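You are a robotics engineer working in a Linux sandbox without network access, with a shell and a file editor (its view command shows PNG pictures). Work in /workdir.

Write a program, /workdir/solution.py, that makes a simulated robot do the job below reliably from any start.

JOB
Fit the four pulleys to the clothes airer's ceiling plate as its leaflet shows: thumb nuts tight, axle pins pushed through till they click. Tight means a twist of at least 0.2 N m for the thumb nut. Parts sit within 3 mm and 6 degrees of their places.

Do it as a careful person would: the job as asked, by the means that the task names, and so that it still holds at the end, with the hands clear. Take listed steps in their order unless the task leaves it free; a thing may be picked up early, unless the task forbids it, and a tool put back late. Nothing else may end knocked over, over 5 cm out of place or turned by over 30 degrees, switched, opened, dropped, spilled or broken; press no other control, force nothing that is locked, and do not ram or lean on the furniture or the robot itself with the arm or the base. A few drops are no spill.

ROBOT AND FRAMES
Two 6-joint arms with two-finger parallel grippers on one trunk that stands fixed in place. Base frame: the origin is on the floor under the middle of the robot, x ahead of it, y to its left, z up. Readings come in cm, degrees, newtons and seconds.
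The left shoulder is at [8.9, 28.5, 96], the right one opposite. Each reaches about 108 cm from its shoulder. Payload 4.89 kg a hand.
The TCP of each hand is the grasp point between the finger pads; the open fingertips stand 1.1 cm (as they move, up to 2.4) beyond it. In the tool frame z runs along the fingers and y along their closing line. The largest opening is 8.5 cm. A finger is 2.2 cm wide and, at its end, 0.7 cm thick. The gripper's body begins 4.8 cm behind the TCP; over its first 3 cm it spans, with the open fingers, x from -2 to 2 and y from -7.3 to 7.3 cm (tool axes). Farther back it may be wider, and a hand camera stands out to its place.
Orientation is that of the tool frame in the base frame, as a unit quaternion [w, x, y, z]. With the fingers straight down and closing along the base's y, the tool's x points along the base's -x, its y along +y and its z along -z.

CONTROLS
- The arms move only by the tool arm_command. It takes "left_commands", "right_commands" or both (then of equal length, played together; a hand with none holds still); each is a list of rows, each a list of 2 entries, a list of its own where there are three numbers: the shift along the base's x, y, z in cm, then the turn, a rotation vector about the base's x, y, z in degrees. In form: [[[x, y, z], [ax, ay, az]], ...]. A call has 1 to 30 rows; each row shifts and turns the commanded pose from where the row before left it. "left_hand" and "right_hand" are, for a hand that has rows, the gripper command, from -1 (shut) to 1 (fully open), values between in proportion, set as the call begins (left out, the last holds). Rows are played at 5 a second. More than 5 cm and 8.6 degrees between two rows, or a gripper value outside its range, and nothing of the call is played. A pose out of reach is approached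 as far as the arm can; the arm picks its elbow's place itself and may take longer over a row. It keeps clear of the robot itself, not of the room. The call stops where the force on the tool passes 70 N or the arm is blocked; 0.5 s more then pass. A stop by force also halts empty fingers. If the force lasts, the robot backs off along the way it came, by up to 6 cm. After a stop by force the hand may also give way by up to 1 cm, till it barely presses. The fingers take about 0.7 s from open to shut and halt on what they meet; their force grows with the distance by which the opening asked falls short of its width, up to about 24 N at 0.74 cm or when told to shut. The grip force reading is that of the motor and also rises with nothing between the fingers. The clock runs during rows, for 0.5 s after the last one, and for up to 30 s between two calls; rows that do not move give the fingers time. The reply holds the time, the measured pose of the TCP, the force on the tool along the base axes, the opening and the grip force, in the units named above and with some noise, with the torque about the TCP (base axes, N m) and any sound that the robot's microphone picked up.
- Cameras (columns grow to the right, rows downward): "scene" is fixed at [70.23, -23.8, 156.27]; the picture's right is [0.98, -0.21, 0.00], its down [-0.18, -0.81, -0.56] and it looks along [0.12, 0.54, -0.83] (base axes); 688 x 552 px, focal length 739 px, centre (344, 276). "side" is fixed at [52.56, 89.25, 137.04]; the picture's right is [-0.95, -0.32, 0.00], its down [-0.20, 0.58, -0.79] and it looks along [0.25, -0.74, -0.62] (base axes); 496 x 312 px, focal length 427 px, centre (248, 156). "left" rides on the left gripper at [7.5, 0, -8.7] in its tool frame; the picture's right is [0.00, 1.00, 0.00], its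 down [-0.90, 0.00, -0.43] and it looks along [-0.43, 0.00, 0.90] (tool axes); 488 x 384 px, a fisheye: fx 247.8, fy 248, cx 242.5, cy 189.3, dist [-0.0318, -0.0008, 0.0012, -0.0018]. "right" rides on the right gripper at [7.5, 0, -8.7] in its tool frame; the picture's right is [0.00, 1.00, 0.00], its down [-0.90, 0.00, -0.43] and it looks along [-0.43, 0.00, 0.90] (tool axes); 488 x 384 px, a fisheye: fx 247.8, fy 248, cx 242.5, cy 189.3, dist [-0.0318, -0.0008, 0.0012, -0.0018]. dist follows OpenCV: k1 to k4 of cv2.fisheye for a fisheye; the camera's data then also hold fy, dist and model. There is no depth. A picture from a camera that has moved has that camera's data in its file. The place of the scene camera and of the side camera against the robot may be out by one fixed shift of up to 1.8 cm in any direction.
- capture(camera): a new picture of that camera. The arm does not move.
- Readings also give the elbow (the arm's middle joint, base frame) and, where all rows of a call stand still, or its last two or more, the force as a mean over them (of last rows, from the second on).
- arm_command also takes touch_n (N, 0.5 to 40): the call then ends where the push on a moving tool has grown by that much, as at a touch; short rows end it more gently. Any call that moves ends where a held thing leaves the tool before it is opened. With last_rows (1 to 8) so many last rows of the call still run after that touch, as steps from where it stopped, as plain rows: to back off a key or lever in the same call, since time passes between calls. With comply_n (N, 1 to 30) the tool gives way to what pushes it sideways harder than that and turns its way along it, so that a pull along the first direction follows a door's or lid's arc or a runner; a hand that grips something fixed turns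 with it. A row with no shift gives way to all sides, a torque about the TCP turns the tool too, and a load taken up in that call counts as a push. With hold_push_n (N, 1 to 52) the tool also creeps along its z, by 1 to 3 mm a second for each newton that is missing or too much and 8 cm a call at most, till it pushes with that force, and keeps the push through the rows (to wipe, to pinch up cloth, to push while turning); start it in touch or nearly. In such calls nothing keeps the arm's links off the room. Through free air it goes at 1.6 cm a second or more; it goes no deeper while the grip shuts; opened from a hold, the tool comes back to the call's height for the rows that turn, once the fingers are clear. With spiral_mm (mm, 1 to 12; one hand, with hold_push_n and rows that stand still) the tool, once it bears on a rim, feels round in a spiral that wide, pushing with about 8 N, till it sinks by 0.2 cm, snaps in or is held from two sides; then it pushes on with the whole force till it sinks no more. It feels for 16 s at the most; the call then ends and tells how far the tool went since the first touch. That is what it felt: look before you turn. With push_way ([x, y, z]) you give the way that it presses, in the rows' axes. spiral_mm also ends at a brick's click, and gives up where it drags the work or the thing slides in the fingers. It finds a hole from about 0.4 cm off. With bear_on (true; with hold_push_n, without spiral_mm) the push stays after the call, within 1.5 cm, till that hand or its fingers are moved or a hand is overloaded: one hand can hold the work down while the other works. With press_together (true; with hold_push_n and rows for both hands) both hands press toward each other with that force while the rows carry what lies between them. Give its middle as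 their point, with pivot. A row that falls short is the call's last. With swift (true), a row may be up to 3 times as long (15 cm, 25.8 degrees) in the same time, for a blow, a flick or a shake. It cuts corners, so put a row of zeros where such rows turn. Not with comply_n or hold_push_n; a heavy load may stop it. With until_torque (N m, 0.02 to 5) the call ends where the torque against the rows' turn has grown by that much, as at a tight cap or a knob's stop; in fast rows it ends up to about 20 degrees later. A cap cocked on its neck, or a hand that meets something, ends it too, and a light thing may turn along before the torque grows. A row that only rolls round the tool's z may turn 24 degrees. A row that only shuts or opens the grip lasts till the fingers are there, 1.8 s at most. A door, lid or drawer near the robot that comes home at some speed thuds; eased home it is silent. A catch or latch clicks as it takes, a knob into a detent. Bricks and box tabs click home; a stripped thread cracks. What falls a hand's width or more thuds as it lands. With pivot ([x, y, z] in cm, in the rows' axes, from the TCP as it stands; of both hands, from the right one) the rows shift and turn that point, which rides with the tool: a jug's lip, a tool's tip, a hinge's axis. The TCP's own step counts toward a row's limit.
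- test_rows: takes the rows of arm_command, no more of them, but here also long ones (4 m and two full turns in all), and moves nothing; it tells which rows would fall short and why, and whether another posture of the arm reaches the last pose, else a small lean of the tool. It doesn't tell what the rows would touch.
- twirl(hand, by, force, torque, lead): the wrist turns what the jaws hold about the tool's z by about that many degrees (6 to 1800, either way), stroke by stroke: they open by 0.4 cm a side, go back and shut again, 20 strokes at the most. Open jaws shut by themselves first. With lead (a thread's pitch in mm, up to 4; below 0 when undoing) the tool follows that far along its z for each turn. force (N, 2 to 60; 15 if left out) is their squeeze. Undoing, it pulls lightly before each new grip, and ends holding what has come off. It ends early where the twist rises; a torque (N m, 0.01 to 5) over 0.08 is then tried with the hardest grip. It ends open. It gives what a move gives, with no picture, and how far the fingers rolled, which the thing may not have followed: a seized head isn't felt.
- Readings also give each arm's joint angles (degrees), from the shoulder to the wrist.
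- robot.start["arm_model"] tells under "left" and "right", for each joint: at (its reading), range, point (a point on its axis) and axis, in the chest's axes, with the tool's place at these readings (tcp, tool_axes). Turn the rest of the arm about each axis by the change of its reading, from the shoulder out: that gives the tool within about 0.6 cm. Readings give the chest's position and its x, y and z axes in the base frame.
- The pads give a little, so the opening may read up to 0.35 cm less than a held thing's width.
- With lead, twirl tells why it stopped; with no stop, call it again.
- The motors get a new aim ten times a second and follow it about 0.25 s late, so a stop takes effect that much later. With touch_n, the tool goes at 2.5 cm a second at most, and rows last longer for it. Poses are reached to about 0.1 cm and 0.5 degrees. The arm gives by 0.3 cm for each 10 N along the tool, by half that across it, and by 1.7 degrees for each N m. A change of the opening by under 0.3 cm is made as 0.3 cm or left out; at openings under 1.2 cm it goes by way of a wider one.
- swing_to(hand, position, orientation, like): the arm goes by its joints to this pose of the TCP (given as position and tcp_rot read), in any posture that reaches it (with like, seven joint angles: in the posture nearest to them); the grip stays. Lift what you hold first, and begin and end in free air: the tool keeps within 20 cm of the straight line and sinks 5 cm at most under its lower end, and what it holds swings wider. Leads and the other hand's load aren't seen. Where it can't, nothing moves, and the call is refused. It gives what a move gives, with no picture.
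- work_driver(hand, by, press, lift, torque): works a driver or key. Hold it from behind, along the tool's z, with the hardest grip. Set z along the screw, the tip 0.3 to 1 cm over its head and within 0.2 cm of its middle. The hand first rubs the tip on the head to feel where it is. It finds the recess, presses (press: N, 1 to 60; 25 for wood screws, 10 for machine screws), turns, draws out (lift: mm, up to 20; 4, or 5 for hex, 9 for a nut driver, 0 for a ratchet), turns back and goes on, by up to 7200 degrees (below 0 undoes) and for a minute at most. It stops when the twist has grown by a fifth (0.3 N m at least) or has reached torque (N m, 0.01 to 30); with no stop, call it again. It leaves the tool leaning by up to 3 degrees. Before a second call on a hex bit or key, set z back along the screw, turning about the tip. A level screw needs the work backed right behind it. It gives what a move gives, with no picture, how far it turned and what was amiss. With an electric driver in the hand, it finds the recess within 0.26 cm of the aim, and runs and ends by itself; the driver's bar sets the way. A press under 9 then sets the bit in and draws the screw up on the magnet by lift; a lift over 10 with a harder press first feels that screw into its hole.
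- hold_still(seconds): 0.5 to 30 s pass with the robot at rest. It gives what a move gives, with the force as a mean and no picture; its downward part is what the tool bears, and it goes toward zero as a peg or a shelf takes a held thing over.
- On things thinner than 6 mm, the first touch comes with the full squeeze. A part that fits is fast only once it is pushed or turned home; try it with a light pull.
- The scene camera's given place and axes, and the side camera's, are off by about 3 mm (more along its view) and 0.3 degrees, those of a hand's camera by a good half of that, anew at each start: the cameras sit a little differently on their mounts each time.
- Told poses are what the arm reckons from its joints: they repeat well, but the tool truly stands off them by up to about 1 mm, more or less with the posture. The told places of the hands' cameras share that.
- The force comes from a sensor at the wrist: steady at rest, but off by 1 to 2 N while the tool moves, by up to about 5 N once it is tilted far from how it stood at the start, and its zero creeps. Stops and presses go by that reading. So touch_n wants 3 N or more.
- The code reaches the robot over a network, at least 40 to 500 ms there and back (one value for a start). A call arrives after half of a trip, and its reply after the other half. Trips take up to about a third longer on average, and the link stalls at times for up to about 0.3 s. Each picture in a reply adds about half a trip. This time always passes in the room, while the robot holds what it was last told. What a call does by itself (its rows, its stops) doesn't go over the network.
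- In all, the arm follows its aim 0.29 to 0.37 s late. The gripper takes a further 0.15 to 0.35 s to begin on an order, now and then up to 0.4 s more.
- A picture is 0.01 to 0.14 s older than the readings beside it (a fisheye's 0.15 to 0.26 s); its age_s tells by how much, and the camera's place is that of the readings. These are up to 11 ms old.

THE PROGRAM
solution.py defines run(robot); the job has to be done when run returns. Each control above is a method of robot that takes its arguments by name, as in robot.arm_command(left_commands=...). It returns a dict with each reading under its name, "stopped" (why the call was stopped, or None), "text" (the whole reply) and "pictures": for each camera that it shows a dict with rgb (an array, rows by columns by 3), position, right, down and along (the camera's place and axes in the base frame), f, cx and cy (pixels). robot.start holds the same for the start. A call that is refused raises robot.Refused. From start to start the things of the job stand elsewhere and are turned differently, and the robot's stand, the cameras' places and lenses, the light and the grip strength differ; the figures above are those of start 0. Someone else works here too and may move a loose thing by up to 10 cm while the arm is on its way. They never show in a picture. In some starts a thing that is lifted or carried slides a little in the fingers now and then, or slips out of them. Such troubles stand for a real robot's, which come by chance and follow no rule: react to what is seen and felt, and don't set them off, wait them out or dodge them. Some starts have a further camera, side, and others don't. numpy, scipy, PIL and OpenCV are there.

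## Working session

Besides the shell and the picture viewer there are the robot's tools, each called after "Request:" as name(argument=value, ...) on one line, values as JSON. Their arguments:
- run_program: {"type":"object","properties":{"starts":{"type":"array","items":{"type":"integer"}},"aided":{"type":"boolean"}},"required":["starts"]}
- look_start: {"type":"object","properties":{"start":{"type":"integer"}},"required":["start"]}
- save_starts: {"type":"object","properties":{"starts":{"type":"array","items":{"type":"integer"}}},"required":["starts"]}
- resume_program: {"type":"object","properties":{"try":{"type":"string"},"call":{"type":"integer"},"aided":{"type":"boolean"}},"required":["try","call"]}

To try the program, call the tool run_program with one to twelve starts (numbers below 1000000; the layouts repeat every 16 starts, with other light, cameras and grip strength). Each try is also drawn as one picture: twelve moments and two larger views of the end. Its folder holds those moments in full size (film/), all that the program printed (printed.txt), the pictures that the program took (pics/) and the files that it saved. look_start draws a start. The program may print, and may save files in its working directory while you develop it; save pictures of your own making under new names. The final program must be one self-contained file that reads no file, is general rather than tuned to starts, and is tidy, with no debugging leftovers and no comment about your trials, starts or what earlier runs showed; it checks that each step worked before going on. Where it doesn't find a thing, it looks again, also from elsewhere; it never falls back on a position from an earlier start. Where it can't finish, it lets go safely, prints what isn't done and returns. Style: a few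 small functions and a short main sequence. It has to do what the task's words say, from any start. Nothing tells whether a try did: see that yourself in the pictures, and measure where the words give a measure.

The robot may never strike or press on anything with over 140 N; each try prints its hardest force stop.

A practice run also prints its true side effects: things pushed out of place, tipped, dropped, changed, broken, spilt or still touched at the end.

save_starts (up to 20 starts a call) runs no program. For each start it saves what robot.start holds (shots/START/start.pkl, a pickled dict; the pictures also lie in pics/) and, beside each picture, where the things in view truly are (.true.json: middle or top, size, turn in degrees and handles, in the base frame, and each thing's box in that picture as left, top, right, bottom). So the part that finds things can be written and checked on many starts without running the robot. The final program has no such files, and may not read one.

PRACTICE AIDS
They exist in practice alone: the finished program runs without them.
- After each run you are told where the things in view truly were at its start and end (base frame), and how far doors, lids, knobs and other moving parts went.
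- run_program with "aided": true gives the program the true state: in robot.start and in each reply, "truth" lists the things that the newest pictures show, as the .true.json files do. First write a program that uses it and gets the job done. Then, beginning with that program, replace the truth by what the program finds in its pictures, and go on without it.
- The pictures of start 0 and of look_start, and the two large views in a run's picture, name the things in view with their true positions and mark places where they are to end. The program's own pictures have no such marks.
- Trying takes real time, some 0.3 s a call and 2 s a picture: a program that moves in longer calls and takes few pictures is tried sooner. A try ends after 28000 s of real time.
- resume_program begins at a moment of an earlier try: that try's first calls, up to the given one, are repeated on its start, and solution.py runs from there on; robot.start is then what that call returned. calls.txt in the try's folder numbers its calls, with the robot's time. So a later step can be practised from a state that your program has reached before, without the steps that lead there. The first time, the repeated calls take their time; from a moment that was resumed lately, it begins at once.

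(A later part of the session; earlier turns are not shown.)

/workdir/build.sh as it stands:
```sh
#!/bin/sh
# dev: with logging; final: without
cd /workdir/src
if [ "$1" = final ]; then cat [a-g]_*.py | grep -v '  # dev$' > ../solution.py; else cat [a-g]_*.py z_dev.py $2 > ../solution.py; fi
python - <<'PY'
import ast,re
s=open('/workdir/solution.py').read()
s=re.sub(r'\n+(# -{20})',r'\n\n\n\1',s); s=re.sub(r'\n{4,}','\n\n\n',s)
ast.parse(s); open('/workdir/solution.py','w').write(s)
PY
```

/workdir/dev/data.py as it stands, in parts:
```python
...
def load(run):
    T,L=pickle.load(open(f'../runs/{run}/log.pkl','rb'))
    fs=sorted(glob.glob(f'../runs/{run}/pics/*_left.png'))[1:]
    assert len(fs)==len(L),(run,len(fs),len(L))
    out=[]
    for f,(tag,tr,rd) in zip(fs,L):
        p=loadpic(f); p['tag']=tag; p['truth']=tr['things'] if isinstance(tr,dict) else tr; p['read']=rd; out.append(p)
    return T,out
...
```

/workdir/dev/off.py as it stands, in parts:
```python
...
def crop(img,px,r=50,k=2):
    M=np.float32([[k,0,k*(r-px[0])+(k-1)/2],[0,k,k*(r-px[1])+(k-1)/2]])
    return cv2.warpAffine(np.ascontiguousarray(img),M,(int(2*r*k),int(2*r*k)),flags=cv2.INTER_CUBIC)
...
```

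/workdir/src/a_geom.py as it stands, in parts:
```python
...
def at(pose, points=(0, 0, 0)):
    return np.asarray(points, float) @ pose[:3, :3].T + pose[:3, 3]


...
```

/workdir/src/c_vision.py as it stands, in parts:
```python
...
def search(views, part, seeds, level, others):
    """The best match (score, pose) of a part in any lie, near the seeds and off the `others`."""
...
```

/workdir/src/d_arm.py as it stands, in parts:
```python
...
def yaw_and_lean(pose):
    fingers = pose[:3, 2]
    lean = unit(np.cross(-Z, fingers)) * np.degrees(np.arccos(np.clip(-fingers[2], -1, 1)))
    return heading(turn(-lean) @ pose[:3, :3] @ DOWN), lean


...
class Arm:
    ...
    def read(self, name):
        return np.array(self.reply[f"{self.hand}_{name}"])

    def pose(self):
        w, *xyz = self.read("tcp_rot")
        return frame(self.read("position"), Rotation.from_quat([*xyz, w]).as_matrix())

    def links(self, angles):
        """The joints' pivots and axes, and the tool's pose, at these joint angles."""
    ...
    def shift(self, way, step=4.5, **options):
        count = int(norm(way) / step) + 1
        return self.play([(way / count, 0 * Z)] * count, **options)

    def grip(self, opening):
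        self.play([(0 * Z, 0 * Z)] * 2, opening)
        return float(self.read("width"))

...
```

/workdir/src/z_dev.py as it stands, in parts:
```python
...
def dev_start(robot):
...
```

```bash
cd /workdir; cat dev/mont.py | head -30; python - <<'EOF'
from PIL import Image, ImageDraw
import json
names=['228','238','240','242','245','247','249','262','265','267','269','271']
W,H=488,384
im=Image.new('RGB',(W*4,H*3))
for k,n in enumerate(names):
    p=Image.open(f'runs/033_start494/pics/{n}_left.png').convert('RGB'); j=json.load(open(f'runs/033_start494/pics/{n}_left.json'))
    ImageDraw.Draw(p).text((4,4),n+' '+str([round(x,1) for x in j['position']]),fill=(255,255,0))
    im.paste(p,((k%4)*W,(k//4)*H))
im.save('v/m494.png'); print(j)
EOF
```

```text
import sys,cv2,numpy as np
# mont.py out cols scale files...
o,c,k=sys.argv[1],int(sys.argv[2]),float(sys.argv[3]); ims=[]
for f in sys.argv[4:]:
    im=cv2.imread(f); im=cv2.resize(im,(int(488*k),int(384*k)),interpolation=cv2.INTER_CUBIC if k>1 else cv2.INTER_AREA)
    cv2.putText(im,f.split('/')[-1][:-4],(5,18),0,0.55,(0,255,255),1); ims.append(im)
while len(ims)%c: ims.append(0*ims[0])
cv2.imwrite(o,np.vstack([np.hstack(ims[i:i+c]) for i in range(0,len(ims),c)]))
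{'position': [53.14, 7.88, 88.81], 'right': [0.5882, 0.8087, 0.0017], 'down': [0.5646, -0.4122, 0.7151], 'along': [0.579, -0.4197, -0.6991], 'f': 247.8, 'cx': 242.5, 'cy': 189.3, 'fy': 248.0, 'dist': [-0.0318, -0.0008, 0.0012, -0.0018], 'model': 'fisheye', 'age_s': 0.193}
```

View /workdir/v/m494.png

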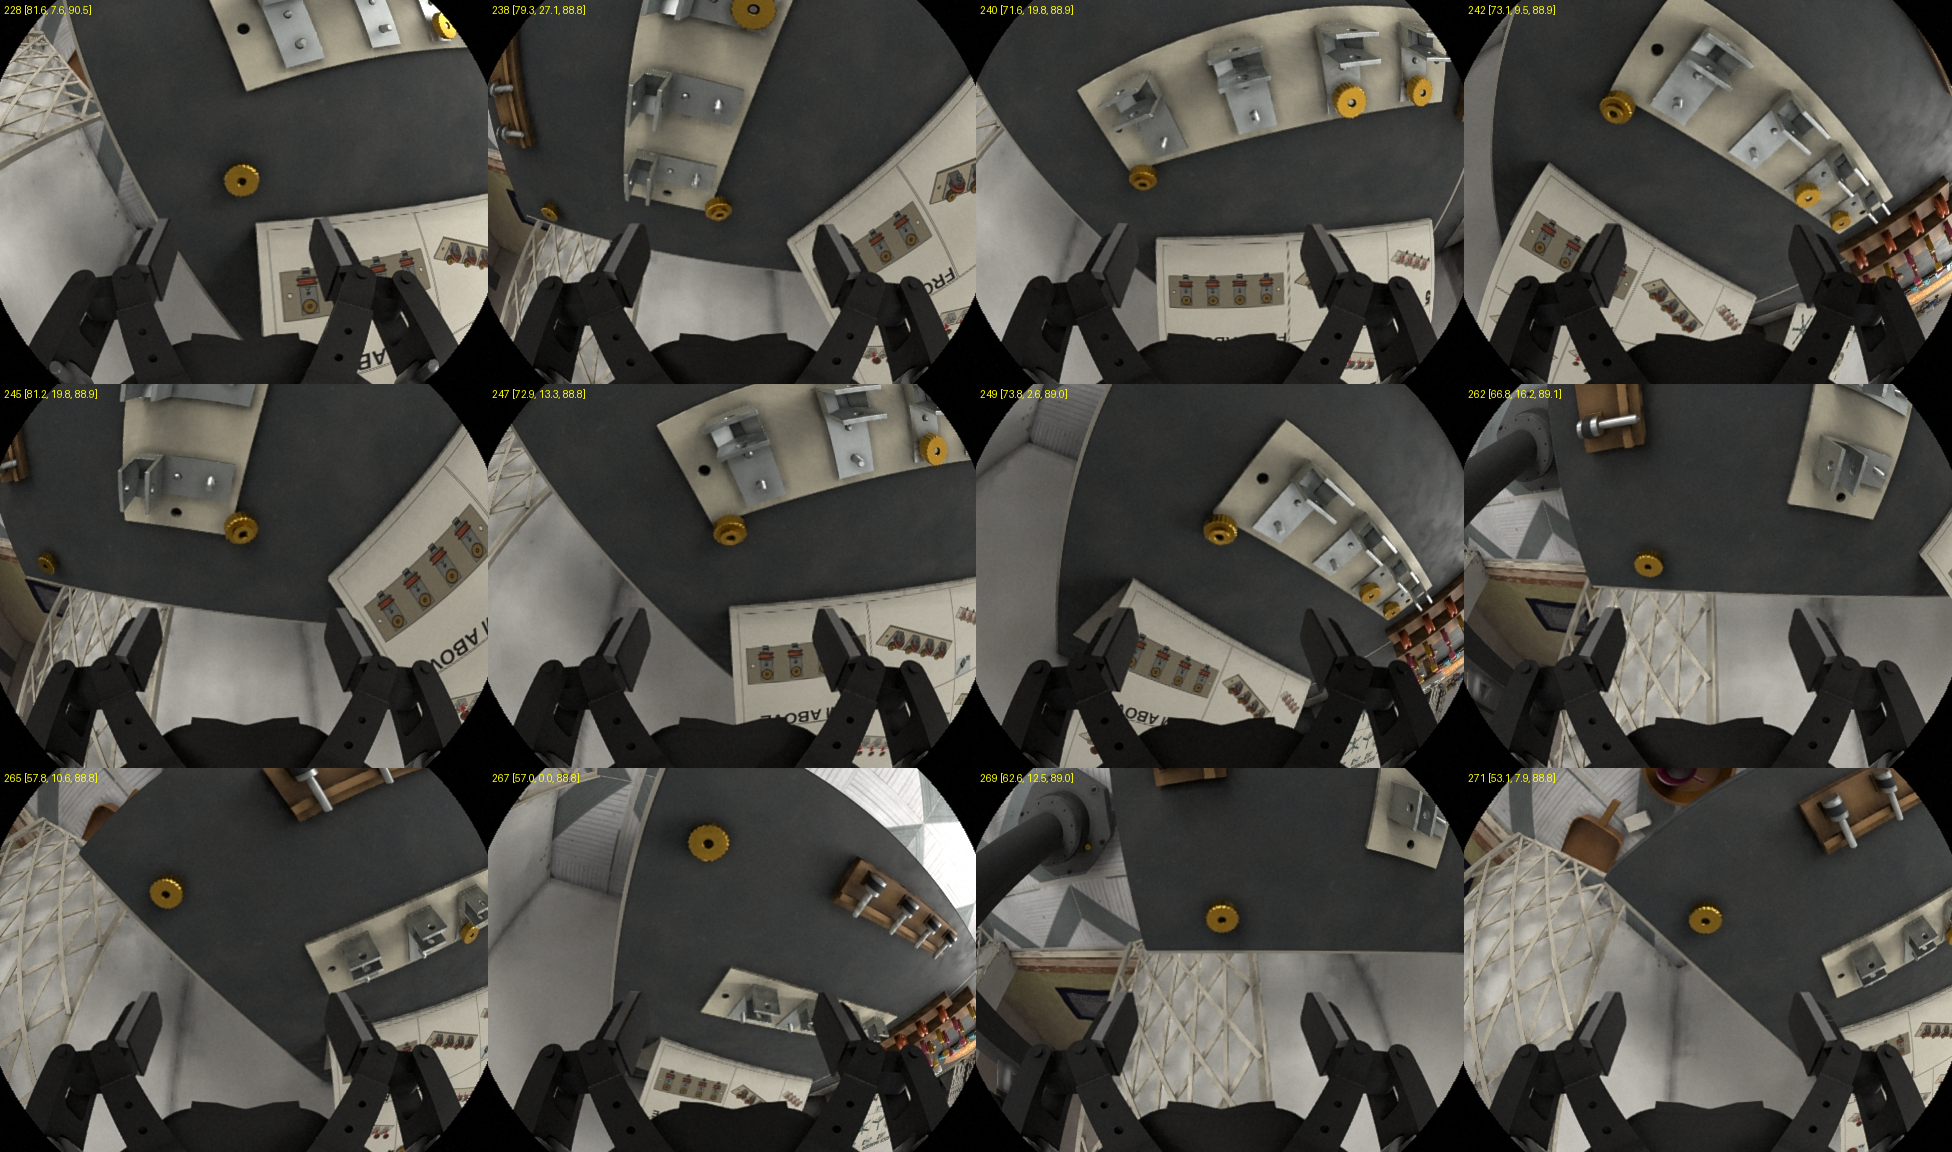

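```bash
cd /workdir; cat src/a_geom.py src/b_shapes.py
```

```text
"""Fit four pulleys to the airer's ceiling plate: yokes, thumb nuts, wheels, axle pins.

Lengths are in cm, angles in degrees, forces in N. A pose is a 4 x 4 matrix in the base frame.
"""
from contextlib import suppress
from dataclasses import dataclass
from functools import cached_property
from itertools import combinations, islice, product
from typing import Callable, NamedTuple

import cv2
import numpy as np
from numpy.linalg import inv, norm
from scipy.ndimage import map_coordinates
from scipy.optimize import least_squares
from scipy.spatial import ConvexHull
from scipy.spatial.transform import Rotation

X, Y, Z = np.eye(3)
DOWN = np.diag([-1.0, 1.0, -1.0])
RANDOM = np.random.default_rng()


# ---------------------------------------------------------------- geometry

def turn(vector):
    return cv2.Rodrigues(np.radians(np.asarray(vector, float)))[0]


def turn_of(rotation):
    return np.degrees(Rotation.from_matrix(rotation).as_rotvec())


def frame(position=(0, 0, 0), rotation=np.eye(3)):
    pose = np.eye(4)
    pose[:3, :3], pose[:3, 3] = rotation, position
    return pose


def at(pose, points=(0, 0, 0)):
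    return np.asarray(points, float) @ pose[:3, :3].T + pose[:3, 3]


def raised(pose, height):
    return frame(height * Z) @ pose


def spun(pose, vector):
    """The pose turned about its own axes."""
    return pose @ frame(rotation=turn(vector))


def heading(pose):
    return np.degrees(np.arctan2(pose[1, 0], pose[0, 0]))


def unit(vectors):
    return vectors / (norm(vectors, axis=-1, keepdims=True) + 1e-12)


def wrap(angle, period=360):
    return (angle + period / 2) % period - period / 2


# ---------------------------------------------------------------- outlines of the parts
# An outline has a row for each edge point: place, tangent, way to the brighter side, colour
# channel. It is given in the part's own frame, as seen from the point `eye` of that frame.

GREY, BLUE, BRASS, ORANGE = range(4)


def edge_rows(points, tangents, brighter, channel):
    columns = np.broadcast_arrays(points, tangents, brighter)
    return np.hstack([*columns, np.full((len(points), 1), channel)])


def line(start, end, brighter, count, channel=GREY):
    start, end = np.array(start, float), np.array(end, float)
    along = (np.arange(count)[:, None] + 0.5) / count
    return edge_rows(start + along * (end - start), unit(end - start), brighter, channel)


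def rectangle(x0, x1, half_width, z, x_count, y_count):
    w = half_width
    return np.vstack([line([x0, -w, z], [x1, -w, z], Y, x_count),
                      line([x0, w, z], [x1, w, z], -Y, x_count),
                      line([x0, -w, z], [x0, w, z], X, y_count),
                      line([x1, -w, z], [x1, w, z], -X, y_count)])


def circle(centre, axis, radius, count, channel=GREY):
    """The rim of a dark hole."""
    angle = (np.arange(count)[:, None] + 0.5) * 2 * np.pi / count
    out = np.cos(angle) * Y + np.sin(angle) * np.cross(axis, Y)
    return edge_rows(centre + radius * out, np.cross(axis, out), out, channel)


def drum(eye, axis, radius, half_length, channel):
    """The silhouette of a short cylinder about the origin."""
    ends = []
    for side in (-1, 1):
        rim = circle(side * half_length * axis, axis, radius, 40, channel)
        sight = unit(eye - rim[:, :3])
        mantle = (sight * rim[:, 6:9]).sum(1)
        rim[:, 6:9] = -rim[:, :3]
        ends.append(rim[((mantle > 0) != (side * sight @ axis > 0)) & (abs(mantle) > 0.05)])
    return np.vstack(ends)


def rod(eye, radius, x0, x1, count, channel):
    """The two sides of a bright cylinder along x."""
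    side = unit(np.cross(X, eye))
    return np.vstack([line(x0 * X + s * radius * side, x1 * X + s * radius * side, -s * side,
                           count, channel) for s in (-1, 1)])


def plate_outline(eye):
    """Origin: middle of the top face; x toward the studs."""
    holes = [circle(y * Y, Z, 0.435, 10) for y in (-14.1, 14.1)]
    return np.vstack([rectangle(-4.5, 4.5, 15.5, 0, 14, 36), *holes])


def yoke_outline(eye):
    """Origin: under the foot, midway between the cheeks; x toward the stud hole."""
    foot = np.vstack([line([1.2, -1.5, 0.3], [6, -1.5, 0.3], Y, 10),
                      line([1.2, 1.5, 0.3], [6, 1.5, 0.3], -Y, 10),
                      line([6.01, -1.5, 0.3], [6.01, 1.5, 0.3], -X, 8),
                      circle([4.6, 0, 0.3], Z, 0.32, 10)])
    seen = foot[:, 0] - 1.2 > 3.1 * (foot[:, 0] - eye[0]) / (eye[2] - 0.3)
    return np.vstack([foot[seen], rectangle(0.75, 1.05, 1.5, 3.4, 1, 6),
                      rectangle(-1.05, -0.75, 1.5, 3.4, 1, 6)])


def nut_outline(eye):
    """Origin: middle; z along the thread."""
    rim = circle(0.7 * Z, Z, 1.2, 24, BRASS)
    rim[:, 6:9] *= -1
    return np.vstack([rim[rim[:, 6:9] @ unit(eye) > -0.3], circle(0.7 * Z, Z, 0.28, 12)])


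def wheel_outline(eye):
    """Origin: middle; x along the bore."""
    rim = drum(eye, X, 1.8, 0.55, ORANGE)
    bore = circle(np.sign(eye[0]) * 0.62 * X, X, 0.32, 12)
    return np.vstack([rim[rim[:, 2] > -0.5], bore[:12 * int(abs(unit(eye)[0]) > 0.45)]])


def pin_outline(eye):
    """Origin: middle of the head; x toward the tip."""
    rows = [rod(eye, 0.28, 1.2, 3.1, 8, BLUE)]
    for x, radius, brighter in ((-0.35, 0.7, -X), (0.35, 0.7, X), (3.35, 0.2, -X)):
        rim = circle(x * X, X, radius, 20, BLUE)
        facing = rim[:, 6:9] @ unit(eye * [0, 1, 1]) > 0.5
        rim[:, 6:9] = brighter
        rows.append(rim[facing])
    return np.vstack(rows)


def outline_at(outline, pose, eye):
    rows = outline(at(inv(pose), eye))
    rotation = pose[:3, :3].T
    return np.hstack([at(pose, rows[:, :3]), rows[:, 3:6] @ rotation, rows[:, 6:9] @ rotation,
                      rows[:, 9:]])



# ---------------------------------------------------------------- bodies of the parts

class Solid(NamedTuple):
    """A box, or the cylinder that fills it along `axis` (0 for x, 2 for z)."""
    low: tuple
    high: tuple
    axis: int = None

    def distance(self, points):
        half = np.subtract(self.high, self.low) / 2
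        off = abs(points - self.low - half)
        if self.axis is not None:
            off[..., 1] = np.hypot(off[..., 1], off[..., 2 - self.axis])
        return (off - half).max(-1)

    def edges(self, sight):
        low, high = np.array(self.low), np.array(self.high)
        if self.axis is None:
            corners = np.array(list(product(*zip(low, high))))
            ends = [pair for pair in combinations(corners, 2) if (pair[0] != pair[1]).sum() == 1]
            rims = []
        else:
            axis, radius = np.eye(3)[self.axis], high[1]
            side = radius * unit(np.cross(axis, sight))
            ends = [(low * axis + s * side, high * axis + s * side) for s in (-1, 1)]
            rims = [circle(end * axis, axis, radius, int(radius * 25)) for end in (low, high)]
        return np.vstack(rims + [line(a, b, 0 * Z, int(norm(b - a) / 0.25)) for a, b in ends])


def cylinder(axis, radius, start, end):
    low, high = np.full(3, -radius), np.full(3, radius)
    low[axis], high[axis] = start, end
    return Solid(low, high, axis)


def distance(solids, pose, points):
    local = at(inv(pose), points)
    return np.min([solid.distance(local) for solid in solids], axis=0)


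SIGHTS = unit(np.random.default_rng(0).normal(size=(500, 3)))


@dataclass(eq=False)
class Part:
    name: str
    outline: Callable
    colour: int
    solids: list
    rings: list     # holes and bands that show on it: middle, axis, radius
    lies: list      # turns into the ways that it can rest; the first is as it is laid out
    height: float   # of its origin above the bench, as it is laid out
    period: int     # it looks the same again after this turn about the vertical; 0: after any
    merits: tuple   # that a match must have: of its outline when level, of its edges in any lie
    pinch: tuple    # the point between the finger pads
    spins: list     # turns of its frame after which the fingers can close along y
    home: tuple     # of its origin, in the frame of a fitted yoke
    rack: Solid = None

    @cached_property
    def hull(self):
        return np.vstack([solid.edges(unit(X + Y + Z))[::2, :3] for solid in self.solids])

    @cached_property
    def middle(self):
        return (self.hull.min(0) + self.hull.max(0)) / 2

    @cached_property
    def edges(self):
        """For each of SIGHTS, the edges that show: place from the middle, tangent, and the side
        of the tangent on which the part lies (0: on both)."""
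        def covered(points, start):
            rays = points[:, None] + np.arange(start, 6, 0.15)[:, None] * sight
            return distance(self.solids, frame(), rays).min(1) < -0.03

        table = []
        for sight in SIGHTS:
            rows = np.vstack([solid.edges(sight) for solid in self.solids]
                             + [circle(*ring, int(4 + 20 * ring[2])) for ring in self.rings])
            rows = rows[~covered(rows[:, :3], 0.1)]
            places, tangents = np.hsplit(rows[np.linspace(0, len(rows) - 1, 72).astype(int), :6], 2)
            aside = 0.22 * unit(np.cross(tangents, sight))
            sides = 1.0 * covered(places + aside, -6) - covered(places - aside, -6)
            table.append(np.c_[places - self.middle, tangents, sides])
        return np.float32(table)

    def resting(self, point, rotation):
        """The pose in which it rests on the point."""
        return frame(point - (self.hull @ rotation[2]).min() * Z, rotation)


YOKE = Part("yoke", yoke_outline, BLUE,
            solids=[Solid((-1.05, -1.5, 0), (6, 1.5, 0.3)),
                    Solid((-1.05, -1.5, 0.25), (-0.75, 1.5, 3.4)),
                    Solid((0.75, -1.5, 0.25), (1.05, 1.5, 3.4))],
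            rings=[([x, 0, z], Z, 0.3) for x in (2.2, 4.6) for z in (0, 0.3)]
            + [([x, 0, 2.56], X, 0.33) for x in (-1.05, 1.05)],
            lies=[0 * X, 90 * X, -90 * X, -90 * Y, 146 * Y, 58 * Y], height=0.0, period=360,
            merits=(1.45, 0.62), pinch=(0, 0, 2.0), spins=[0 * Z, 90 * Z], home=(0, 0, 0))
NUT = Part("thumb nut", nut_outline, BRASS,
           solids=[cylinder(2, 1.26, -0.2, 0.7), cylinder(2, 0.75, -0.7, -0.15)],
           rings=[(z * Z, Z, 0.28) for z in (-0.7, 0.7)],
           lies=[0 * Y, 90 * Y, -90 * Y, 180 * Y], height=0.7, period=0, merits=(1.35, 0.87),
           pinch=(0, 0, 0.3), spins=np.outer(range(0, 360, 10), Z), home=(4.6, 0, 1.6))
WHEEL = Part("wheel", wheel_outline, ORANGE,
             solids=[cylinder(0, 1.85, -0.63, 0.63)],
             rings=[(x * X, X, 0.32) for x in (-0.63, 0.63)],
             lies=[0 * Y, 90 * Y], height=2.4, period=180, merits=(1.3, 0.74),
             pinch=(0, 0, 0), spins=np.outer(range(0, 360, 20), X), home=(0, 0, 2.5),
             rack=Solid((-2.5, -2.5, -2.4), (2.5, 2.5, -0.9)))
PIN = Part("axle pin", pin_outline, BLUE,
           solids=[cylinder(0, 0.69, -0.7, 0.7), cylinder(0, 0.28, 0.65, 3.4)],
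           rings=[(x * X, X, 0.7) for x in (-0.35, 0.35)],
           lies=[0 * Y, -40 * Y], height=1.5, period=360, merits=(1.35, 0.63),
           pinch=(-0.3, 0, 0.13), spins=np.outer(range(0, 360, 20), X), home=(-1.75, 0, 2.56),
           rack=Solid((-1, -2.5, -1.5), (3.4, 2.5, -0.7)))
NUT_FACE = circle(0.7 * Z, Z, 0.75, 16)[:, :3]   # plain on top, where the underside has its hub
PARTS = YOKE, NUT, WHEEL, PIN
PLATE = Solid((-4.5, -15.5, -0.4), (4.5, 15.5, 0))
STUD = Solid((4.3, -0.3, 0), (4.9, 0.3, 1.5))   # in the frame of its yoke
STATIONS = 10.8, 3.6, -3.6, -10.8   # along the plate, from the robot's left to its right
```

```bash
cd /workdir; sed -n '/^def search/,$p' src/c_vision.py; sed -n '/^class View/,/^def /p' src/c_vision.py; cat dev/drops.py; grep -h -E " move |search thumb" runs/*/log.txt | grep " move " | wc -l
```

```text
def search(views, part, seeds, level, others):
    """The best match (score, pose) of a part in any lie, near the seeds and off the `others`."""
    def jiggled(rotations, vectors):
        return Rotation.from_rotvec(vectors.reshape(-1, 3)).as_matrix() @ rotations

    def lowest(rotations):
        return (rotations[:, 2] @ (part.hull - part.middle).T).min(1)

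    def scored(rotations, middles):
        sunk = np.clip(level - 0.1 - middles[:, 2] - lowest(rotations), 0, None)
        known = (norm(middles[:, None] - np.reshape(others, (-1, 3)), axis=2) < 1.2).any(1)
        return likeness(views, images, part, rotations, middles) - 3 * sunk - known

    count, size = 30000, np.ptp(part.hull, axis=0).max()
    layers = [view.layers(part.colour) for view in views]
    patches = [blur(layer[..., 4], 3) * (1 - blur(layer[..., 4], 5 * size)) for layer in layers]
    weights = np.prod([view.lookup(patch, view.pixels(seeds[None])) + 0.03
                       for view, patch in zip(views, patches)], axis=0).ravel()
    rotations = RANDOM.choice([turn(lie) for lie in part.lies[:1] + part.lies], count)
    rotations = jiggled(rotations, np.outer(RANDOM.uniform(0, 2 * np.pi, count), Z))
    rotations = jiggled(rotations, RANDOM.normal(size=(count, 3)) * RANDOM.uniform(0, 0.5, (count, 1)))
    middles = RANDOM.choice(seeds, count, p=weights / weights.sum())
    middles += RANDOM.normal(size=(count, 3)) * size / 8
    middles[:, 2] = level - lowest(rotations) + abs(RANDOM.normal(size=count)) * 0.7
    for step, keep in zip(np.geomspace(0.45, 0.025, 12), np.geomspace(600, 5, 12).astype(int)):
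        images = [blur(layer, 7 * step + 0.3) for layer in layers]
        best = np.argsort(-scored(rotations, middles))[:keep]
        for _ in range(2):
            brood = max(8, 1200 // keep)
            noise = RANDOM.normal(size=(2, brood, keep, 3)) * RANDOM.uniform(0.2, 1, (2, brood, keep, 1))
            noise[:, 0] = 0
            rotations = jiggled(np.tile(rotations[best], (brood, 1, 1)), noise[0] * 2 * step / size)
            middles = (middles[best] + noise[1] * step).reshape(-1, 3)
            scores = scored(rotations, middles)
            best = scores.reshape(brood, keep).argmax(0) * keep + np.arange(keep)
        rotations, middles, scores = rotations[best], middles[best], scores[best]
    best = scores.argmax()
    return scores[best], frame(middles[best], rotations[best]) @ frame(-part.middle)
class View:
    """A fisheye picture of a hand's camera. `gap` is how much shows between the fingers, and
    `mount` corrects the camera's told pose."""

    def __init__(self, picture, gap, mount):
        u, _, v = np.linalg.svd(np.array([picture[k] for k in ("right", "down", "along")]).T)
        self.told = frame(picture["position"], u @ v)
        self.focal = np.array([picture["f"], picture["fy"]])
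        self.centre = np.array([picture["cx"], picture["cy"]])
        self.distortion = np.r_[picture["dist"][::-1], 1]
        self.gap = gap
        self.correct(mount)
        rgb = picture["rgb"].astype(np.float32)
        rgb /= np.median((rgb / (rgb.mean(2, keepdims=True) + 1e-3))[20:200, 80:-80], axis=(0, 1)) * 100
        r, g, b = np.moveaxis(rgb, 2, 0)
        self.rgb = rgb
        self.channels = np.array([rgb.mean(2), b, np.clip(2 * g - r - 1.2 * b, 0, None),
                                  np.clip(np.minimum(r - 1.5 * g, 2 * (g - b)), 0, None)])

    def correct(self, mount):
        self.pose = self.told @ frame(mount[:3], turn(mount[3:]))
        self.eye = at(self.pose)

    def pixels(self, points):
        q = (points - self.eye) @ self.pose[:3, :3]
        across = np.hypot(q[..., 0], q[..., 1]) + 1e-9
        angle = np.arctan2(across, q[..., 2])
        scale = angle * np.polyval(self.distortion, angle ** 2) / across
        return q[..., :2] * scale[..., None] * self.focal + self.centre

    def shows(self, pixels):
        """Which pixels lie in the picture and clear of the gripper."""
        u, v = np.moveaxis((pixels - self.centre) / self.focal, -1, 0)
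        between = (abs(u) < 0.035 * self.gap) & (v < 0.52)
        return (np.hypot(u, v) < 0.94) & (v > -0.74) & ((v < 0.08) | between)

    def sample(self, channel, pixels):
        index = np.broadcast_arrays(channel, pixels[..., 1], pixels[..., 0])
        return map_coordinates(self.channels, index, order=1, mode="nearest")

    def lookup(self, image, pixels):
        values = cv2.remap(image, np.float32(pixels), None, cv2.INTER_LINEAR)
        return np.atleast_3d(values) * self.shows(pixels)[..., None]

    def layers(self, colour):
        """For each pixel: the edge's direction (cosine and sine of twice its angle), the way in
        which it gets more like the colour (steel, brass, the wheels' plastic), and how like it is."""
        def ramp(values, none, full):
            return np.clip((values - none) / (full - none), 0, 1)

        r, g, b = np.moveaxis(blur(self.rgb, 0.7) + 0.02, 2, 0)
        tint = {BLUE: ramp(b / r, 0.9, 0.98) * ramp(b / np.percentile(g[20:200, 80:-80], 25), 1.25, 1.6),
                BRASS: ramp(b / g, 0.65, 0.5) * ramp(g / r, 0.55, 0.62) * ramp(g / r, 0.98, 0.9),
                ORANGE: ramp(g / r, 0.62, 0.55) * ramp(b / g, 0.95, 0.85)}[colour]
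        tint = blur(tint, 1.5)
        rise = np.dstack(np.gradient(tint)[::-1])
        dy, dx = np.gradient(blur(np.sqrt(self.rgb), 0.7), axis=(0, 1))
        grain = np.dstack([(dx * dx - dy * dy).sum(2), (2 * dx * dy).sum(2)])
        return np.dstack([grain / ((dx * dx + dy * dy).sum(2, keepdims=True) + 0.04 ** 2),
                          rise / np.sqrt((rise ** 2).sum(2, keepdims=True) + 0.1 ** 2), tint])

    def slopes(self, channel, grid):
        """Directions of a channel's edges on a level grid of points, weak edges shorter."""
        pixels = self.pixels(grid).astype(np.float32)
        top = cv2.remap(self.channels[channel], pixels, None, cv2.INTER_LINEAR)
        slope = np.array(np.gradient(blur(top, 0.7)))
        return slope / np.sqrt((slope ** 2).sum(0) + 0.05 ** 2) * self.shows(pixels)


def scan(view, outline, centre, reach, yaws, step, count=1):
import pickle,glob,numpy as np
rows=[]
for f in sorted(glob.glob('/workdir/runs/019_start*/samples.pkl')):
    S=pickle.load(open(f,'rb')); st=f.split('start')[1][:3]
    i=0
    while i<len(S):
        s=S[i]
        if s['tag'] in('drop','SLIP'):
            T=s['truth']; T=T['things'] if isinstance(T,dict) else T
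            prev=S[i-1]['truth']; prev=prev['things'] if isinstance(prev,dict) else prev
            w=s['extra']['where']
            old=[t['centre'] for t in prev if s['part'] in t['name'] and t['centre'][2]<77]
            c=[t for t in T if s['part'] in t['name']]
            new=[t for t in c if all(np.linalg.norm(np.subtract(t['centre'],o))>0.25 for o in old)] or c
            t=min(new,key=lambda t:np.linalg.norm(w[:2]-t['centre'][:2])) if new else None
            if t: rows.append((s['part'],round(float(s['extra']['h']),1),s['tag'][0],st,i,round(np.linalg.norm(w[:2]-t['centre'][:2]),1),t['tilt'],t['foot_top_z']))
            i+=3
        else: i+=1
if __name__=='__main__':
  for p in ('yoke','thumb nut','wheel','axle pin'):
    print(p)
    for h in sorted({r[1] for r in rows if r[0]==p}):
        print('  h',h,' | '.join(f"{r[2] if r[2]=='S' else ''}{r[3][1:]}.{r[4]} d{r[5]} t{r[6]} {r[7][0]-72:.1f}-{r[7][1]-72:.1f}" for r in rows if r[0]==p and r[1]==h))
86
```

```bash
cd /workdir; python - <<'EOF'
import glob,re,numpy as np
for f in sorted(glob.glob('runs/*/log.txt')):
    L=open(f).read().split('\n')
    for i,l in enumerate(L):
        if ' move ' in l:
            nxt=[x for x in L[i+1:i+40] if re.search(r'search|SETBACK|take ',x)][:4]
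            if any('thumb nut' in x for x in nxt[:1]):
                print(f.split('/')[1], re.sub(r'\s+',' ',l)[:170])
                for x in nxt[1:3]: print('        ',re.sub(r'\s+',' ',x)[:170])
EOF
```

```text
020_start305  432.2 # 205 move left [80.37 11.08 73.11] [-0.01 -0.04 1. ] to [72.37 11.08 72.69] [0. 0. 1.] -4.78 [ 0.22 2.63 -0. ]
          469.4 # 222 search thumb nut [72.37 11.08 72.69] 8 3 1.37 [72.3 11.05 72.72] [ 0.19 -0.08 0.98]
          485.2 # 228 search thumb nut [72.3 11.05 72.72] 2.50 3 1.36 [72.27 11.05 72.71] [-0.06 -0.14 0.99]
020_start309  577.0 # 241 move right [104.54 -4.17 72.77] [0. 0. 1.] to [92.62 -0.05 72.77] [0. 0. 1.] -87.71 [44.96 1.8 -0. ]
          630.4 # 259 take thumb nut [92.66 0.04 74.87] -30.05 [ -7.51 -12.98 0. ] [0.05 0.01 0.05] [ 0.5 -0.3 0.6]
022_start310  107.2 # 60 move left [69.12 34.33 73.39] [ 0.95 0.31 -0.02] to [69.12 34.33 73.14] [0. 0. 1.] -3.98 [ 4.23 60.76 -0. ]
          141.0 # 77 search thumb nut [69.12 34.32 73.14] 8 3 1.21 [69.11 34.86 72.77] [-0.02 -0.01 1. ]
          155.8 # 83 search thumb nut [69.11 34.86 72.77] 2.50 3 1.21 [69.11 34.88 72.76] [-0. -0. 1.]
022_start310  229.8 # 134 move left [84.48 39.07 73.12] [0.01 0.13 0.99] to [90.48 39.07 72.85] [0. 0. 1.] -3.90 [-0.5 -7.35 0. ]
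          264.8 # 153 search thumb nut [90.48 39.06 72.85] 8 3 1.20 [90.64 39.13 72.82] [-0.01 -0.05 -1. ]
          279.3 # 159 search thumb nut [90.64 39.13 72.82] 2.50 3 1.24 [90.57 39.09 72.76] [ 0.01 -0.01 1. ]
022_start310  354.6 # 212 move left [84.52 39.06 73.12] [-0.02 -0.14 0.99] to [90.52 39.06 72.85] [0. 0. 1.] -3.91 [-0.56 -8.25 0. ]
          389.9 # 229 search thumb nut [90.52 39.06 72.85] 8 3 1.25 [90.6 39.1 72.76] [-0. 0. 1.]
          404.8 # 235 search thumb nut [90.6 39.1 72.76] 2.50 3 1.24 [90.61 39.08 72.76] [0. 0.01 1. ]
022_start321  112.2 # 60 move left [89.96 5.61 73.36] [ 0.85 0.52 -0.08] to [89.96 5.61 72.88] [0. 0. 1.] 39.98 [ 31.99 -38.15 0. ]
          155.2 # 78 search thumb nut [89.96 5.61 72.88] 8 3 1.40 [90.17 5.81 72.74] [-0.22 -0.12 0.97]
          169.6 # 84 search thumb nut [90.17 5.81 72.74] 2.50 3 1.39 [90.17 5.79 72.7 ] [-0.22 -0.04 0.98]
022_start322  120.9 # 60 move left [74.74 10.41 73.28] [ 0.88 -0.48 -0. ] to [74.74 10.41 73.01] [0. 0. 1.] 45.78 [-43.16 42. 0. ]
          167.9 # 79 search thumb nut [74.74 10.41 73.01] 8 3 1.35 [74.71 10.29 72.73] [-0. -0.15 0.99]
          183.7 # 85 search thumb nut [74.71 10.29 72.73] 2.50 3 1.38 [74.73 10.3 72.72] [-0. -0.14 0.99]
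022_start336  115.1 # 59 move left [92.33 11.46 73.33] [-0.85 0.51 -0.11] to [86.33 23.46 73.17] [-1. 0. 0.] 49.57 [ 8.78 -7.48 0. ]
          158.1 # 77 search thumb nut [86.33 23.46 73.17] 8 3 1.05 [86.48 23.66 73.25] [-0.95 0.32 -0.02]
          172.7 # 83 search thumb nut [86.48 23.66 73.25] 2.50 3 1.03 [86.5 23.66 73.23] [-0.92 0.4 -0.02]
022_start336  172.7 # 83 move left [86.5 23.66 73.23] [-0.92 0.4 -0.02] to [86.5 23.66 72.89] [0. 0. 1.] 94.57 [-61.12 -4.88 0. ]
          218.8 # 101 search thumb nut [86.5 23.66 72.89] 8 3 1.37 [86.53 23.58 72.61] [-0. -0.15 0.99]
          233.1 # 107 search thumb nut [86.53 23.58 72.61] 2.50 3 1.37 [86.52 23.58 72.65] [-0.03 -0.17 0.98]
023_start400  500.7 # 219 move left [67.99 16.47 72.75] [-0.1 -0.02 -0.99] to [71.99 12.47 73.86] [-1. 0. 0.] 94.35 [-58.9 -4.48 0. ]
          569.5 # 236 search thumb nut [71.99 12.47 73.86] 8 3 1.38 [71.75 14.15 72.71] [ 0.06 -0.06 1. ]
          587.3 # 242 search thumb nut [71.75 14.15 72.71] 2.50 3 1.37 [71.77 14.13 72.72] [-0.01 -0.13 0.99]
023_start401  348.4 # 161 move left [88.24 8.86 72.65] [ 0. 0.07 -1. ] to [72.24 8.86 72.63] [-0. 0. -1.] -5.23 [ 0.35 3.78 -0. ]
          414.1 # 179 search thumb nut [72.24 8.86 72.63] 8 3 1.21 [72.25 8.95 72.69] [-0.03 0.07 -1. ]
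          430.8 # 185 search thumb nut [72.25 8.95 72.69] 2.50 3 1.21 [72.27 8.92 72.66] [-0.11 0.01 -0.99]
023_start401  430.8 # 185 move left [72.27 8.92 72.66] [-0.11 0.01 -0.99] to [66.27 20.92 73.67] [-1. 0. 0.] 129.77 [-41.38 -34.44 0. ]
          501.5 # 203 search thumb nut [66.27 20.92 73.67] 8 3 1.00 [66.27 21.13 73.2 ] [0.99 0.12 0.07]
          518.3 # 209 search thumb nut [66.27 21.13 73.2 ] 2.50 3 1.00 [66.25 21.12 73.17] [0.94 0.34 0.04]
023_start401  518.3 # 209 move left [66.25 21.12 73.17] [0.94 0.34 0.04] to [66.25 21.12 73.28] [0. 0. 1.] -5.23 [ -4.36 -47.65 0. ]
          572.5 # 227 search thumb nut [66.25 21.12 73.28] 8 3 1.40 [66.19 21.15 72.67] [ 0. -0.11 0.99]
          589.8 # 233 search thumb nut [66.19 21.15 72.67] 2.50 3 1.39 [66.15 21.14 72.61] [ 0.01 -0.07 1. ]
023_start405  784.5 # 307 move right [104.52 -3.91 72.61] [0. 0. 1.] to [92.41 0.08 72.61] [0. 0. 1.] -132.52 [ 33.17 -30.41 0. ]
          836.7 # 324 take thumb nut [92.5 0.04 74.71] -23.74 [ -6.04 -13.73 0. ] [-0.03 0.03 0.07] [-0.9 -0.5 -0.2]
025_start421  577.4 # 236 move right [104.48 -4.02 72.76] [0. 0. 1.] to [92.46 0.13 72.76] [0. 0. 1.] -132.58 [ 33.14 -30.45 0. ]
          626.9 # 253 take thumb nut [92.58 0.16 74.86] -30.14 [ -7.53 -12.97 0. ] [ 0.01 -0.05 -0.02] [ 0.8 -0.2 0.4]
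025_start437  712.0 # 278 move right [104.64 -3.99 72.74] [0. 0. 1.] to [92.75 -0.02 72.74] [0. 0. 1.] -133.09 [ 32.86 -30.74 0. ]
          734.3 # 284 SETBACK screw thumb nut 4 on the part slipped out of the fingers
          757.2 # 294 search thumb nut [104.62 -3.96 74.77] 8 3 1.26 [105.23 -3.65 72.75] [ 0.02 -0.01 1. ]
026_start437  822.5 # 302 move right [105.2 -3.7 72.74] [0. 0. 1.] to [93.25 0.35 72.74] [0. 0. 1.] -132.09 [ 33.39 -30.16 0. ]
          878.0 # 318 take thumb nut [93.31 0.25 74.84] -29.15 [ -7.31 -13.1 0. ] [-0. 0.01 0. ] [1.1 0.5 0.5]
027_start453  598.4 # 240 move right [104.56 -3.73 72.69] [0. 0. 1.] to [94.52 2.14 72.69] [0. 0. 1.] -132.69 [ 33.08 -30.51 0. ]
          652.8 # 257 take thumb nut [94.65 1.92 74.79] -24.98 [ -6.33 -13.6 0. ] [-0.02 0. 0.07] [ 0.1 -0.2 0.6]
```

```bash
cd /workdir; cat > dev/t_rim.py <<'EOF'

def nuts(robot, tag, cam='left'):
    r = robot.capture(camera=cam)
    T = r['truth']; T = T['things'] if isinstance(T, dict) else T
    print(tag, round(r['time'], 1), [(t['centre'], t['tilt'], t['yaw']) for t in T if 'nut' in t['name'] and t['centre'][1] < 25 and abs(t['centre'][0] - 62.5) + abs(t['centre'][1] - 1) > 0.5])
def run(robot):
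    dev_start(robot)
    arm = Arm(robot, 'left')
    print(at(arm.pose()), yaw_and_lean(arm.pose()), arm.pose()[:3, :3], arm.read('width'), arm.read('ft_force'))
    nuts(robot, 'held')
    arm.grip(3.72)
    nuts(robot, 'opened')
    arm.shift(7 * Z, step=2.5)
    for _ in range(5):
        nuts(robot, 'risen')
        robot.hold_still(seconds=0.5)
EOF
./build.sh dev ../dev/t_rim.py
```

```text
(no output)
```

Request:
resume_program(try="033_start494", call=217, aided=true)

```text
start 494: the program crashed; ended at 446 s after 1 calls; force stops 0; side effects: ap nut2 is still touched; ap yoke3 is still touched; picture: runs/034_start494/film.png
truly, at the start (base frame, cm): ceiling plate middle [78.0, 23.2, 72.9], turned -90.0 degrees; pulley yoke middle [88.0, 33.3, 73.7], turned -90.0 degrees; pulley wheel middle [67.7, 46.4, 74.4], turned -96.0 degrees; pulley yoke middle [87.8, 26.9, 73.7], turned -89.0 degrees; pulley wheel middle [72.7, 45.8, 74.4], turned -96.0 degrees; pulley yoke middle [88.0, 18.9, 73.7], turned -90.0 degrees; pulley wheel middle [77.6, 45.2, 74.4], turned -96.0 degrees; pulley yoke middle [78.0, 4.0, 73.7], turned -91.0 degrees; pulley wheel middle [82.6, 44.7, 74.4], turned -96.0 degrees; thumb nut middle [68.4, 11.1, 72.7], turned 123.0 degrees; axle pin middle [59.4, 28.5, 73.5], turned -85.0 degrees; thumb nut middle [62.5, 1.0, 72.7], turned 174.0 degrees; axle pin middle [59.8, 23.5, 73.5], turned -85.0 degrees; thumb nut middle [88.6, 5.0, 72.7], turned -94.0 degrees; axle pin middle [60.2, 18.5, 73.5], turned -85.0 degrees; thumb nut middle [67.3, 27.5, 72.7], turned 9.0 degrees
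truly, at the end (base frame, cm): ceiling plate middle [78.2, 23.1, 72.9], turned -90.0 degrees; pulley yoke middle [78.4, 33.9, 74.1], turned -90.0 degrees; pulley wheel middle [67.7, 46.4, 74.4], turned -96.0 degrees; pulley yoke middle [78.4, 26.7, 74.1], turned -90.0 degrees; pulley wheel middle [72.7, 45.8, 74.4], turned -96.0 degrees; pulley yoke middle [78.3, 19.5, 74.1], turned -90.0 degrees; pulley wheel middle [77.6, 45.2, 74.4], turned -96.0 degrees; pulley yoke middle [78.2, 12.3, 74.1], turned -89.0 degrees; pulley wheel middle [82.6, 44.7, 74.4], turned -96.0 degrees; thumb nut middle [80.5, 26.7, 73.4], turned 143.0 degrees; axle pin middle [59.4, 28.5, 73.5], turned -85.0 degrees; thumb nut middle [62.5, 1.0, 72.7], turned 174.0 degrees; axle pin middle [59.8, 23.5, 73.5], turned -85.0 degrees; thumb nut middle [67.9, 4.9, 75.8], turned 134.0 degrees; axle pin middle [60.2, 18.5, 73.5], turned -85.0 degrees; thumb nut middle [80.5, 33.9, 73.4], turned 18.0 degrees
[69.31  6.21 76.26] (np.float64(43.77473074111476), array([-41.89,  42.79,   0.  ])) [[-0.37 -0.7  -0.62]
 [-0.34  0.72 -0.61]
 [ 0.86 -0.01 -0.5 ]] 2.59 [ 2.  -0.9  2.4]
Traceback (most recent call last):
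  File "solution.py", line 1522, in run
    nuts(robot, 'held')
    ~~~~^^^^^^^^^^^^^^^
  File "solution.py", line 1517, in nuts
    print(tag, round(r['time'], 1), [(t['centre'], t['tilt'], t['yaw']) for t in T if 'nut' in t['name'] and t['centre'][1] < 25 and abs(t['centre'][0] - 62.5) + abs(t['centre'][1] - 1) > 0.5])
                     ~^^^^^^^^
KeyError: 'time'
```

```bash
cd /workdir; cp dev/final_033.py solution.py; ls runs/034_start494/pics
```

```text
259_left.json
259_left.png
```

```bash
cd /workdir; ls runs/034_start494/film; cat runs/034_start494/calls.txt | tail -5; python - <<'EOF'
from PIL import Image
im=Image.open('runs/034_start494/film.png'); print(im.size)
im.crop((0,600,1280,1000)).resize((1920,600),Image.LANCZOS).save('v/a.png')
EOF
```

```text
00_0s.png
01_24s.png
02_54s.png
03_77s.png
04_100s.png
05_125s.png
06_148s.png
07_187s.png
08_239s.png
09_301s.png
10_354s.png
11_446s.png
214 439.1 s arm_command
215 440.4 s arm_command
216 444.3 s arm_command
217 445.5 s arm_command
218 445.6 s capture
(1280, 1000)
```

View /workdir/v/a.png

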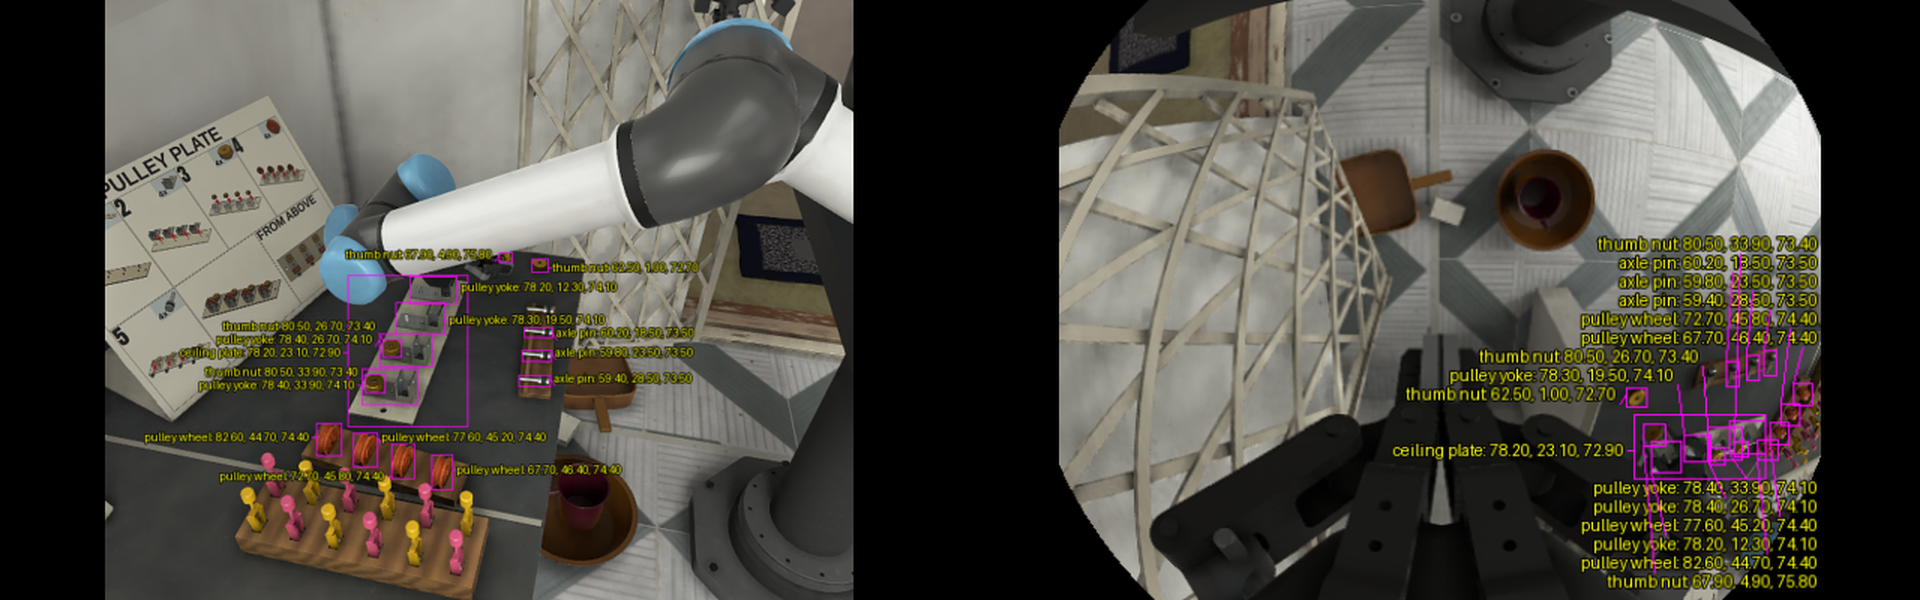

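```bash
cd /workdir; cat > dev/t_rim.py <<'EOF'

def nuts(robot, tag, cam='left'):
    r = robot.capture(camera=cam)
    T = r['truth']; T = T['things'] if isinstance(T, dict) else T
    print(tag, [(t['centre'], t['tilt'], t['yaw']) for t in T if 'nut' in t['name'] and t['centre'][1] < 25 and abs(t['centre'][0] - 62.5) + abs(t['centre'][1] - 1) > 0.5])
def state(arm):
    print(at(arm.pose()), arm.read('width'), arm.read('ft_force'), arm.read('ft_torque'), arm.reply.get('stopped'))
def run(robot):
    dev_start(robot)
    arm = Arm(robot, 'left')
    state(arm)
    j = arm.read('joint angles'); p, a, t = arm.links(j[[0, 1, 3, 4, 5, 6]]); print(j); print(np.c_[p, a])
    nuts(robot, 'held'); nuts(robot, 'held', 'scene')
    try: nuts(robot, 'held', 'side')
    except Exception as e: print(e)
    for k in range(7):
        arm.shift(-0.25 * Z); state(arm)
        if k and arm.read('ft_force')[2] > 14: break
    nuts(robot, 'low', 'scene')
    arm.grip(3.72)
    nuts(robot, 'opened')
    arm.shift(7 * Z, step=2.5)
    for _ in range(3):
        nuts(robot, 'risen', 'scene')
        robot.hold_still(seconds=0.5)
EOF
./build.sh dev ../dev/t_rim.py
```

```text
(no output)
```

Request:
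resume_program(try="033_start494", call=216, aided=true)

```text
start 494: the program ran to its end; ended at 453 s after 15 calls; force stops 0; side effects: none; picture: runs/035_start494/film.png
truly, at the start (base frame, cm): ceiling plate middle [78.0, 23.2, 72.9], turned -90.0 degrees; pulley yoke middle [88.0, 33.3, 73.7], turned -90.0 degrees; pulley wheel middle [67.7, 46.4, 74.4], turned -96.0 degrees; pulley yoke middle [87.8, 26.9, 73.7], turned -89.0 degrees; pulley wheel middle [72.7, 45.8, 74.4], turned -96.0 degrees; pulley yoke middle [88.0, 18.9, 73.7], turned -90.0 degrees; pulley wheel middle [77.6, 45.2, 74.4], turned -96.0 degrees; pulley yoke middle [78.0, 4.0, 73.7], turned -91.0 degrees; pulley wheel middle [82.6, 44.7, 74.4], turned -96.0 degrees; thumb nut middle [68.4, 11.1, 72.7], turned 123.0 degrees; axle pin middle [59.4, 28.5, 73.5], turned -85.0 degrees; thumb nut middle [62.5, 1.0, 72.7], turned 174.0 degrees; axle pin middle [59.8, 23.5, 73.5], turned -85.0 degrees; thumb nut middle [88.6, 5.0, 72.7], turned -94.0 degrees; axle pin middle [60.2, 18.5, 73.5], turned -85.0 degrees; thumb nut middle [67.3, 27.5, 72.7], turned 9.0 degrees
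truly, at the end (base frame, cm): ceiling plate middle [78.2, 23.1, 72.9], turned -90.0 degrees; pulley yoke middle [78.4, 33.9, 74.1], turned -90.0 degrees; pulley wheel middle [67.7, 46.4, 74.4], turned -96.0 degrees; pulley yoke middle [78.4, 26.7, 74.1], turned -90.0 degrees; pulley wheel middle [72.7, 45.8, 74.4], turned -96.0 degrees; pulley yoke middle [78.3, 19.5, 74.1], turned -90.0 degrees; pulley wheel middle [77.6, 45.2, 74.4], turned -96.0 degrees; pulley yoke middle [78.2, 12.3, 74.1], turned -89.0 degrees; pulley wheel middle [82.6, 44.7, 74.4], turned -96.0 degrees; thumb nut middle [80.5, 26.7, 73.4], turned 143.0 degrees; axle pin middle [59.4, 28.5, 73.5], turned -85.0 degrees; thumb nut middle [62.5, 1.0, 72.7], turned 174.0 degrees; axle pin middle [59.8, 23.5, 73.5], turned -85.0 degrees; thumb nut middle [65.1, 1.7, 72.7], turned 49.0 degrees; axle pin middle [60.2, 18.5, 73.5], turned -85.0 degrees; thumb nut middle [80.5, 33.9, 73.4], turned 18.0 degrees
[69.33  6.24 76.26] 2.59 [10.2  0.8 12.3] [ 0.99 -0.87 -0.54] None
[ 5.5 65.5  0.  51.8 68.4 48.4 29.5]
[[  6.    42.02  95.99   0.     0.    -1.  ]
 [  4.68  28.28  95.99   0.1    1.     0.  ]
 [ 44.43  37.61 113.62   0.1    1.     0.  ]
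 [ 79.1   34.28  95.66  -0.1   -1.    -0.  ]
 [ 77.88  21.63  95.66   0.65  -0.06  -0.75]
 [ 78.18  14.94  83.2    0.62   0.61   0.49]]
held [([67.9, 4.9, 75.9], 87, 134.0)]
held [([67.9, 4.9, 75.9], 87, 134.0)]
held [([67.9, 4.9, 75.9], 87, 134.0)]
[69.28  6.22 76.12] 2.59 [ 6.3 -0.2 18. ] [ 1.32 -1.27 -0.41] None
[69.29  6.18 76.02] 2.59 [ 5.5 -0.5 21.1] [ 1.62 -1.54 -0.45] None
low [([67.9, 4.9, 75.6], 88, 133.0)]
opened [([65.1, 1.7, 72.7], 180, 49.0)]
risen [([65.1, 1.7, 72.7], 180, 49.0)]
risen [([65.1, 1.7, 72.7], 180, 49.0)]
risen [([65.1, 1.7, 72.7], 180, 49.0)]
```

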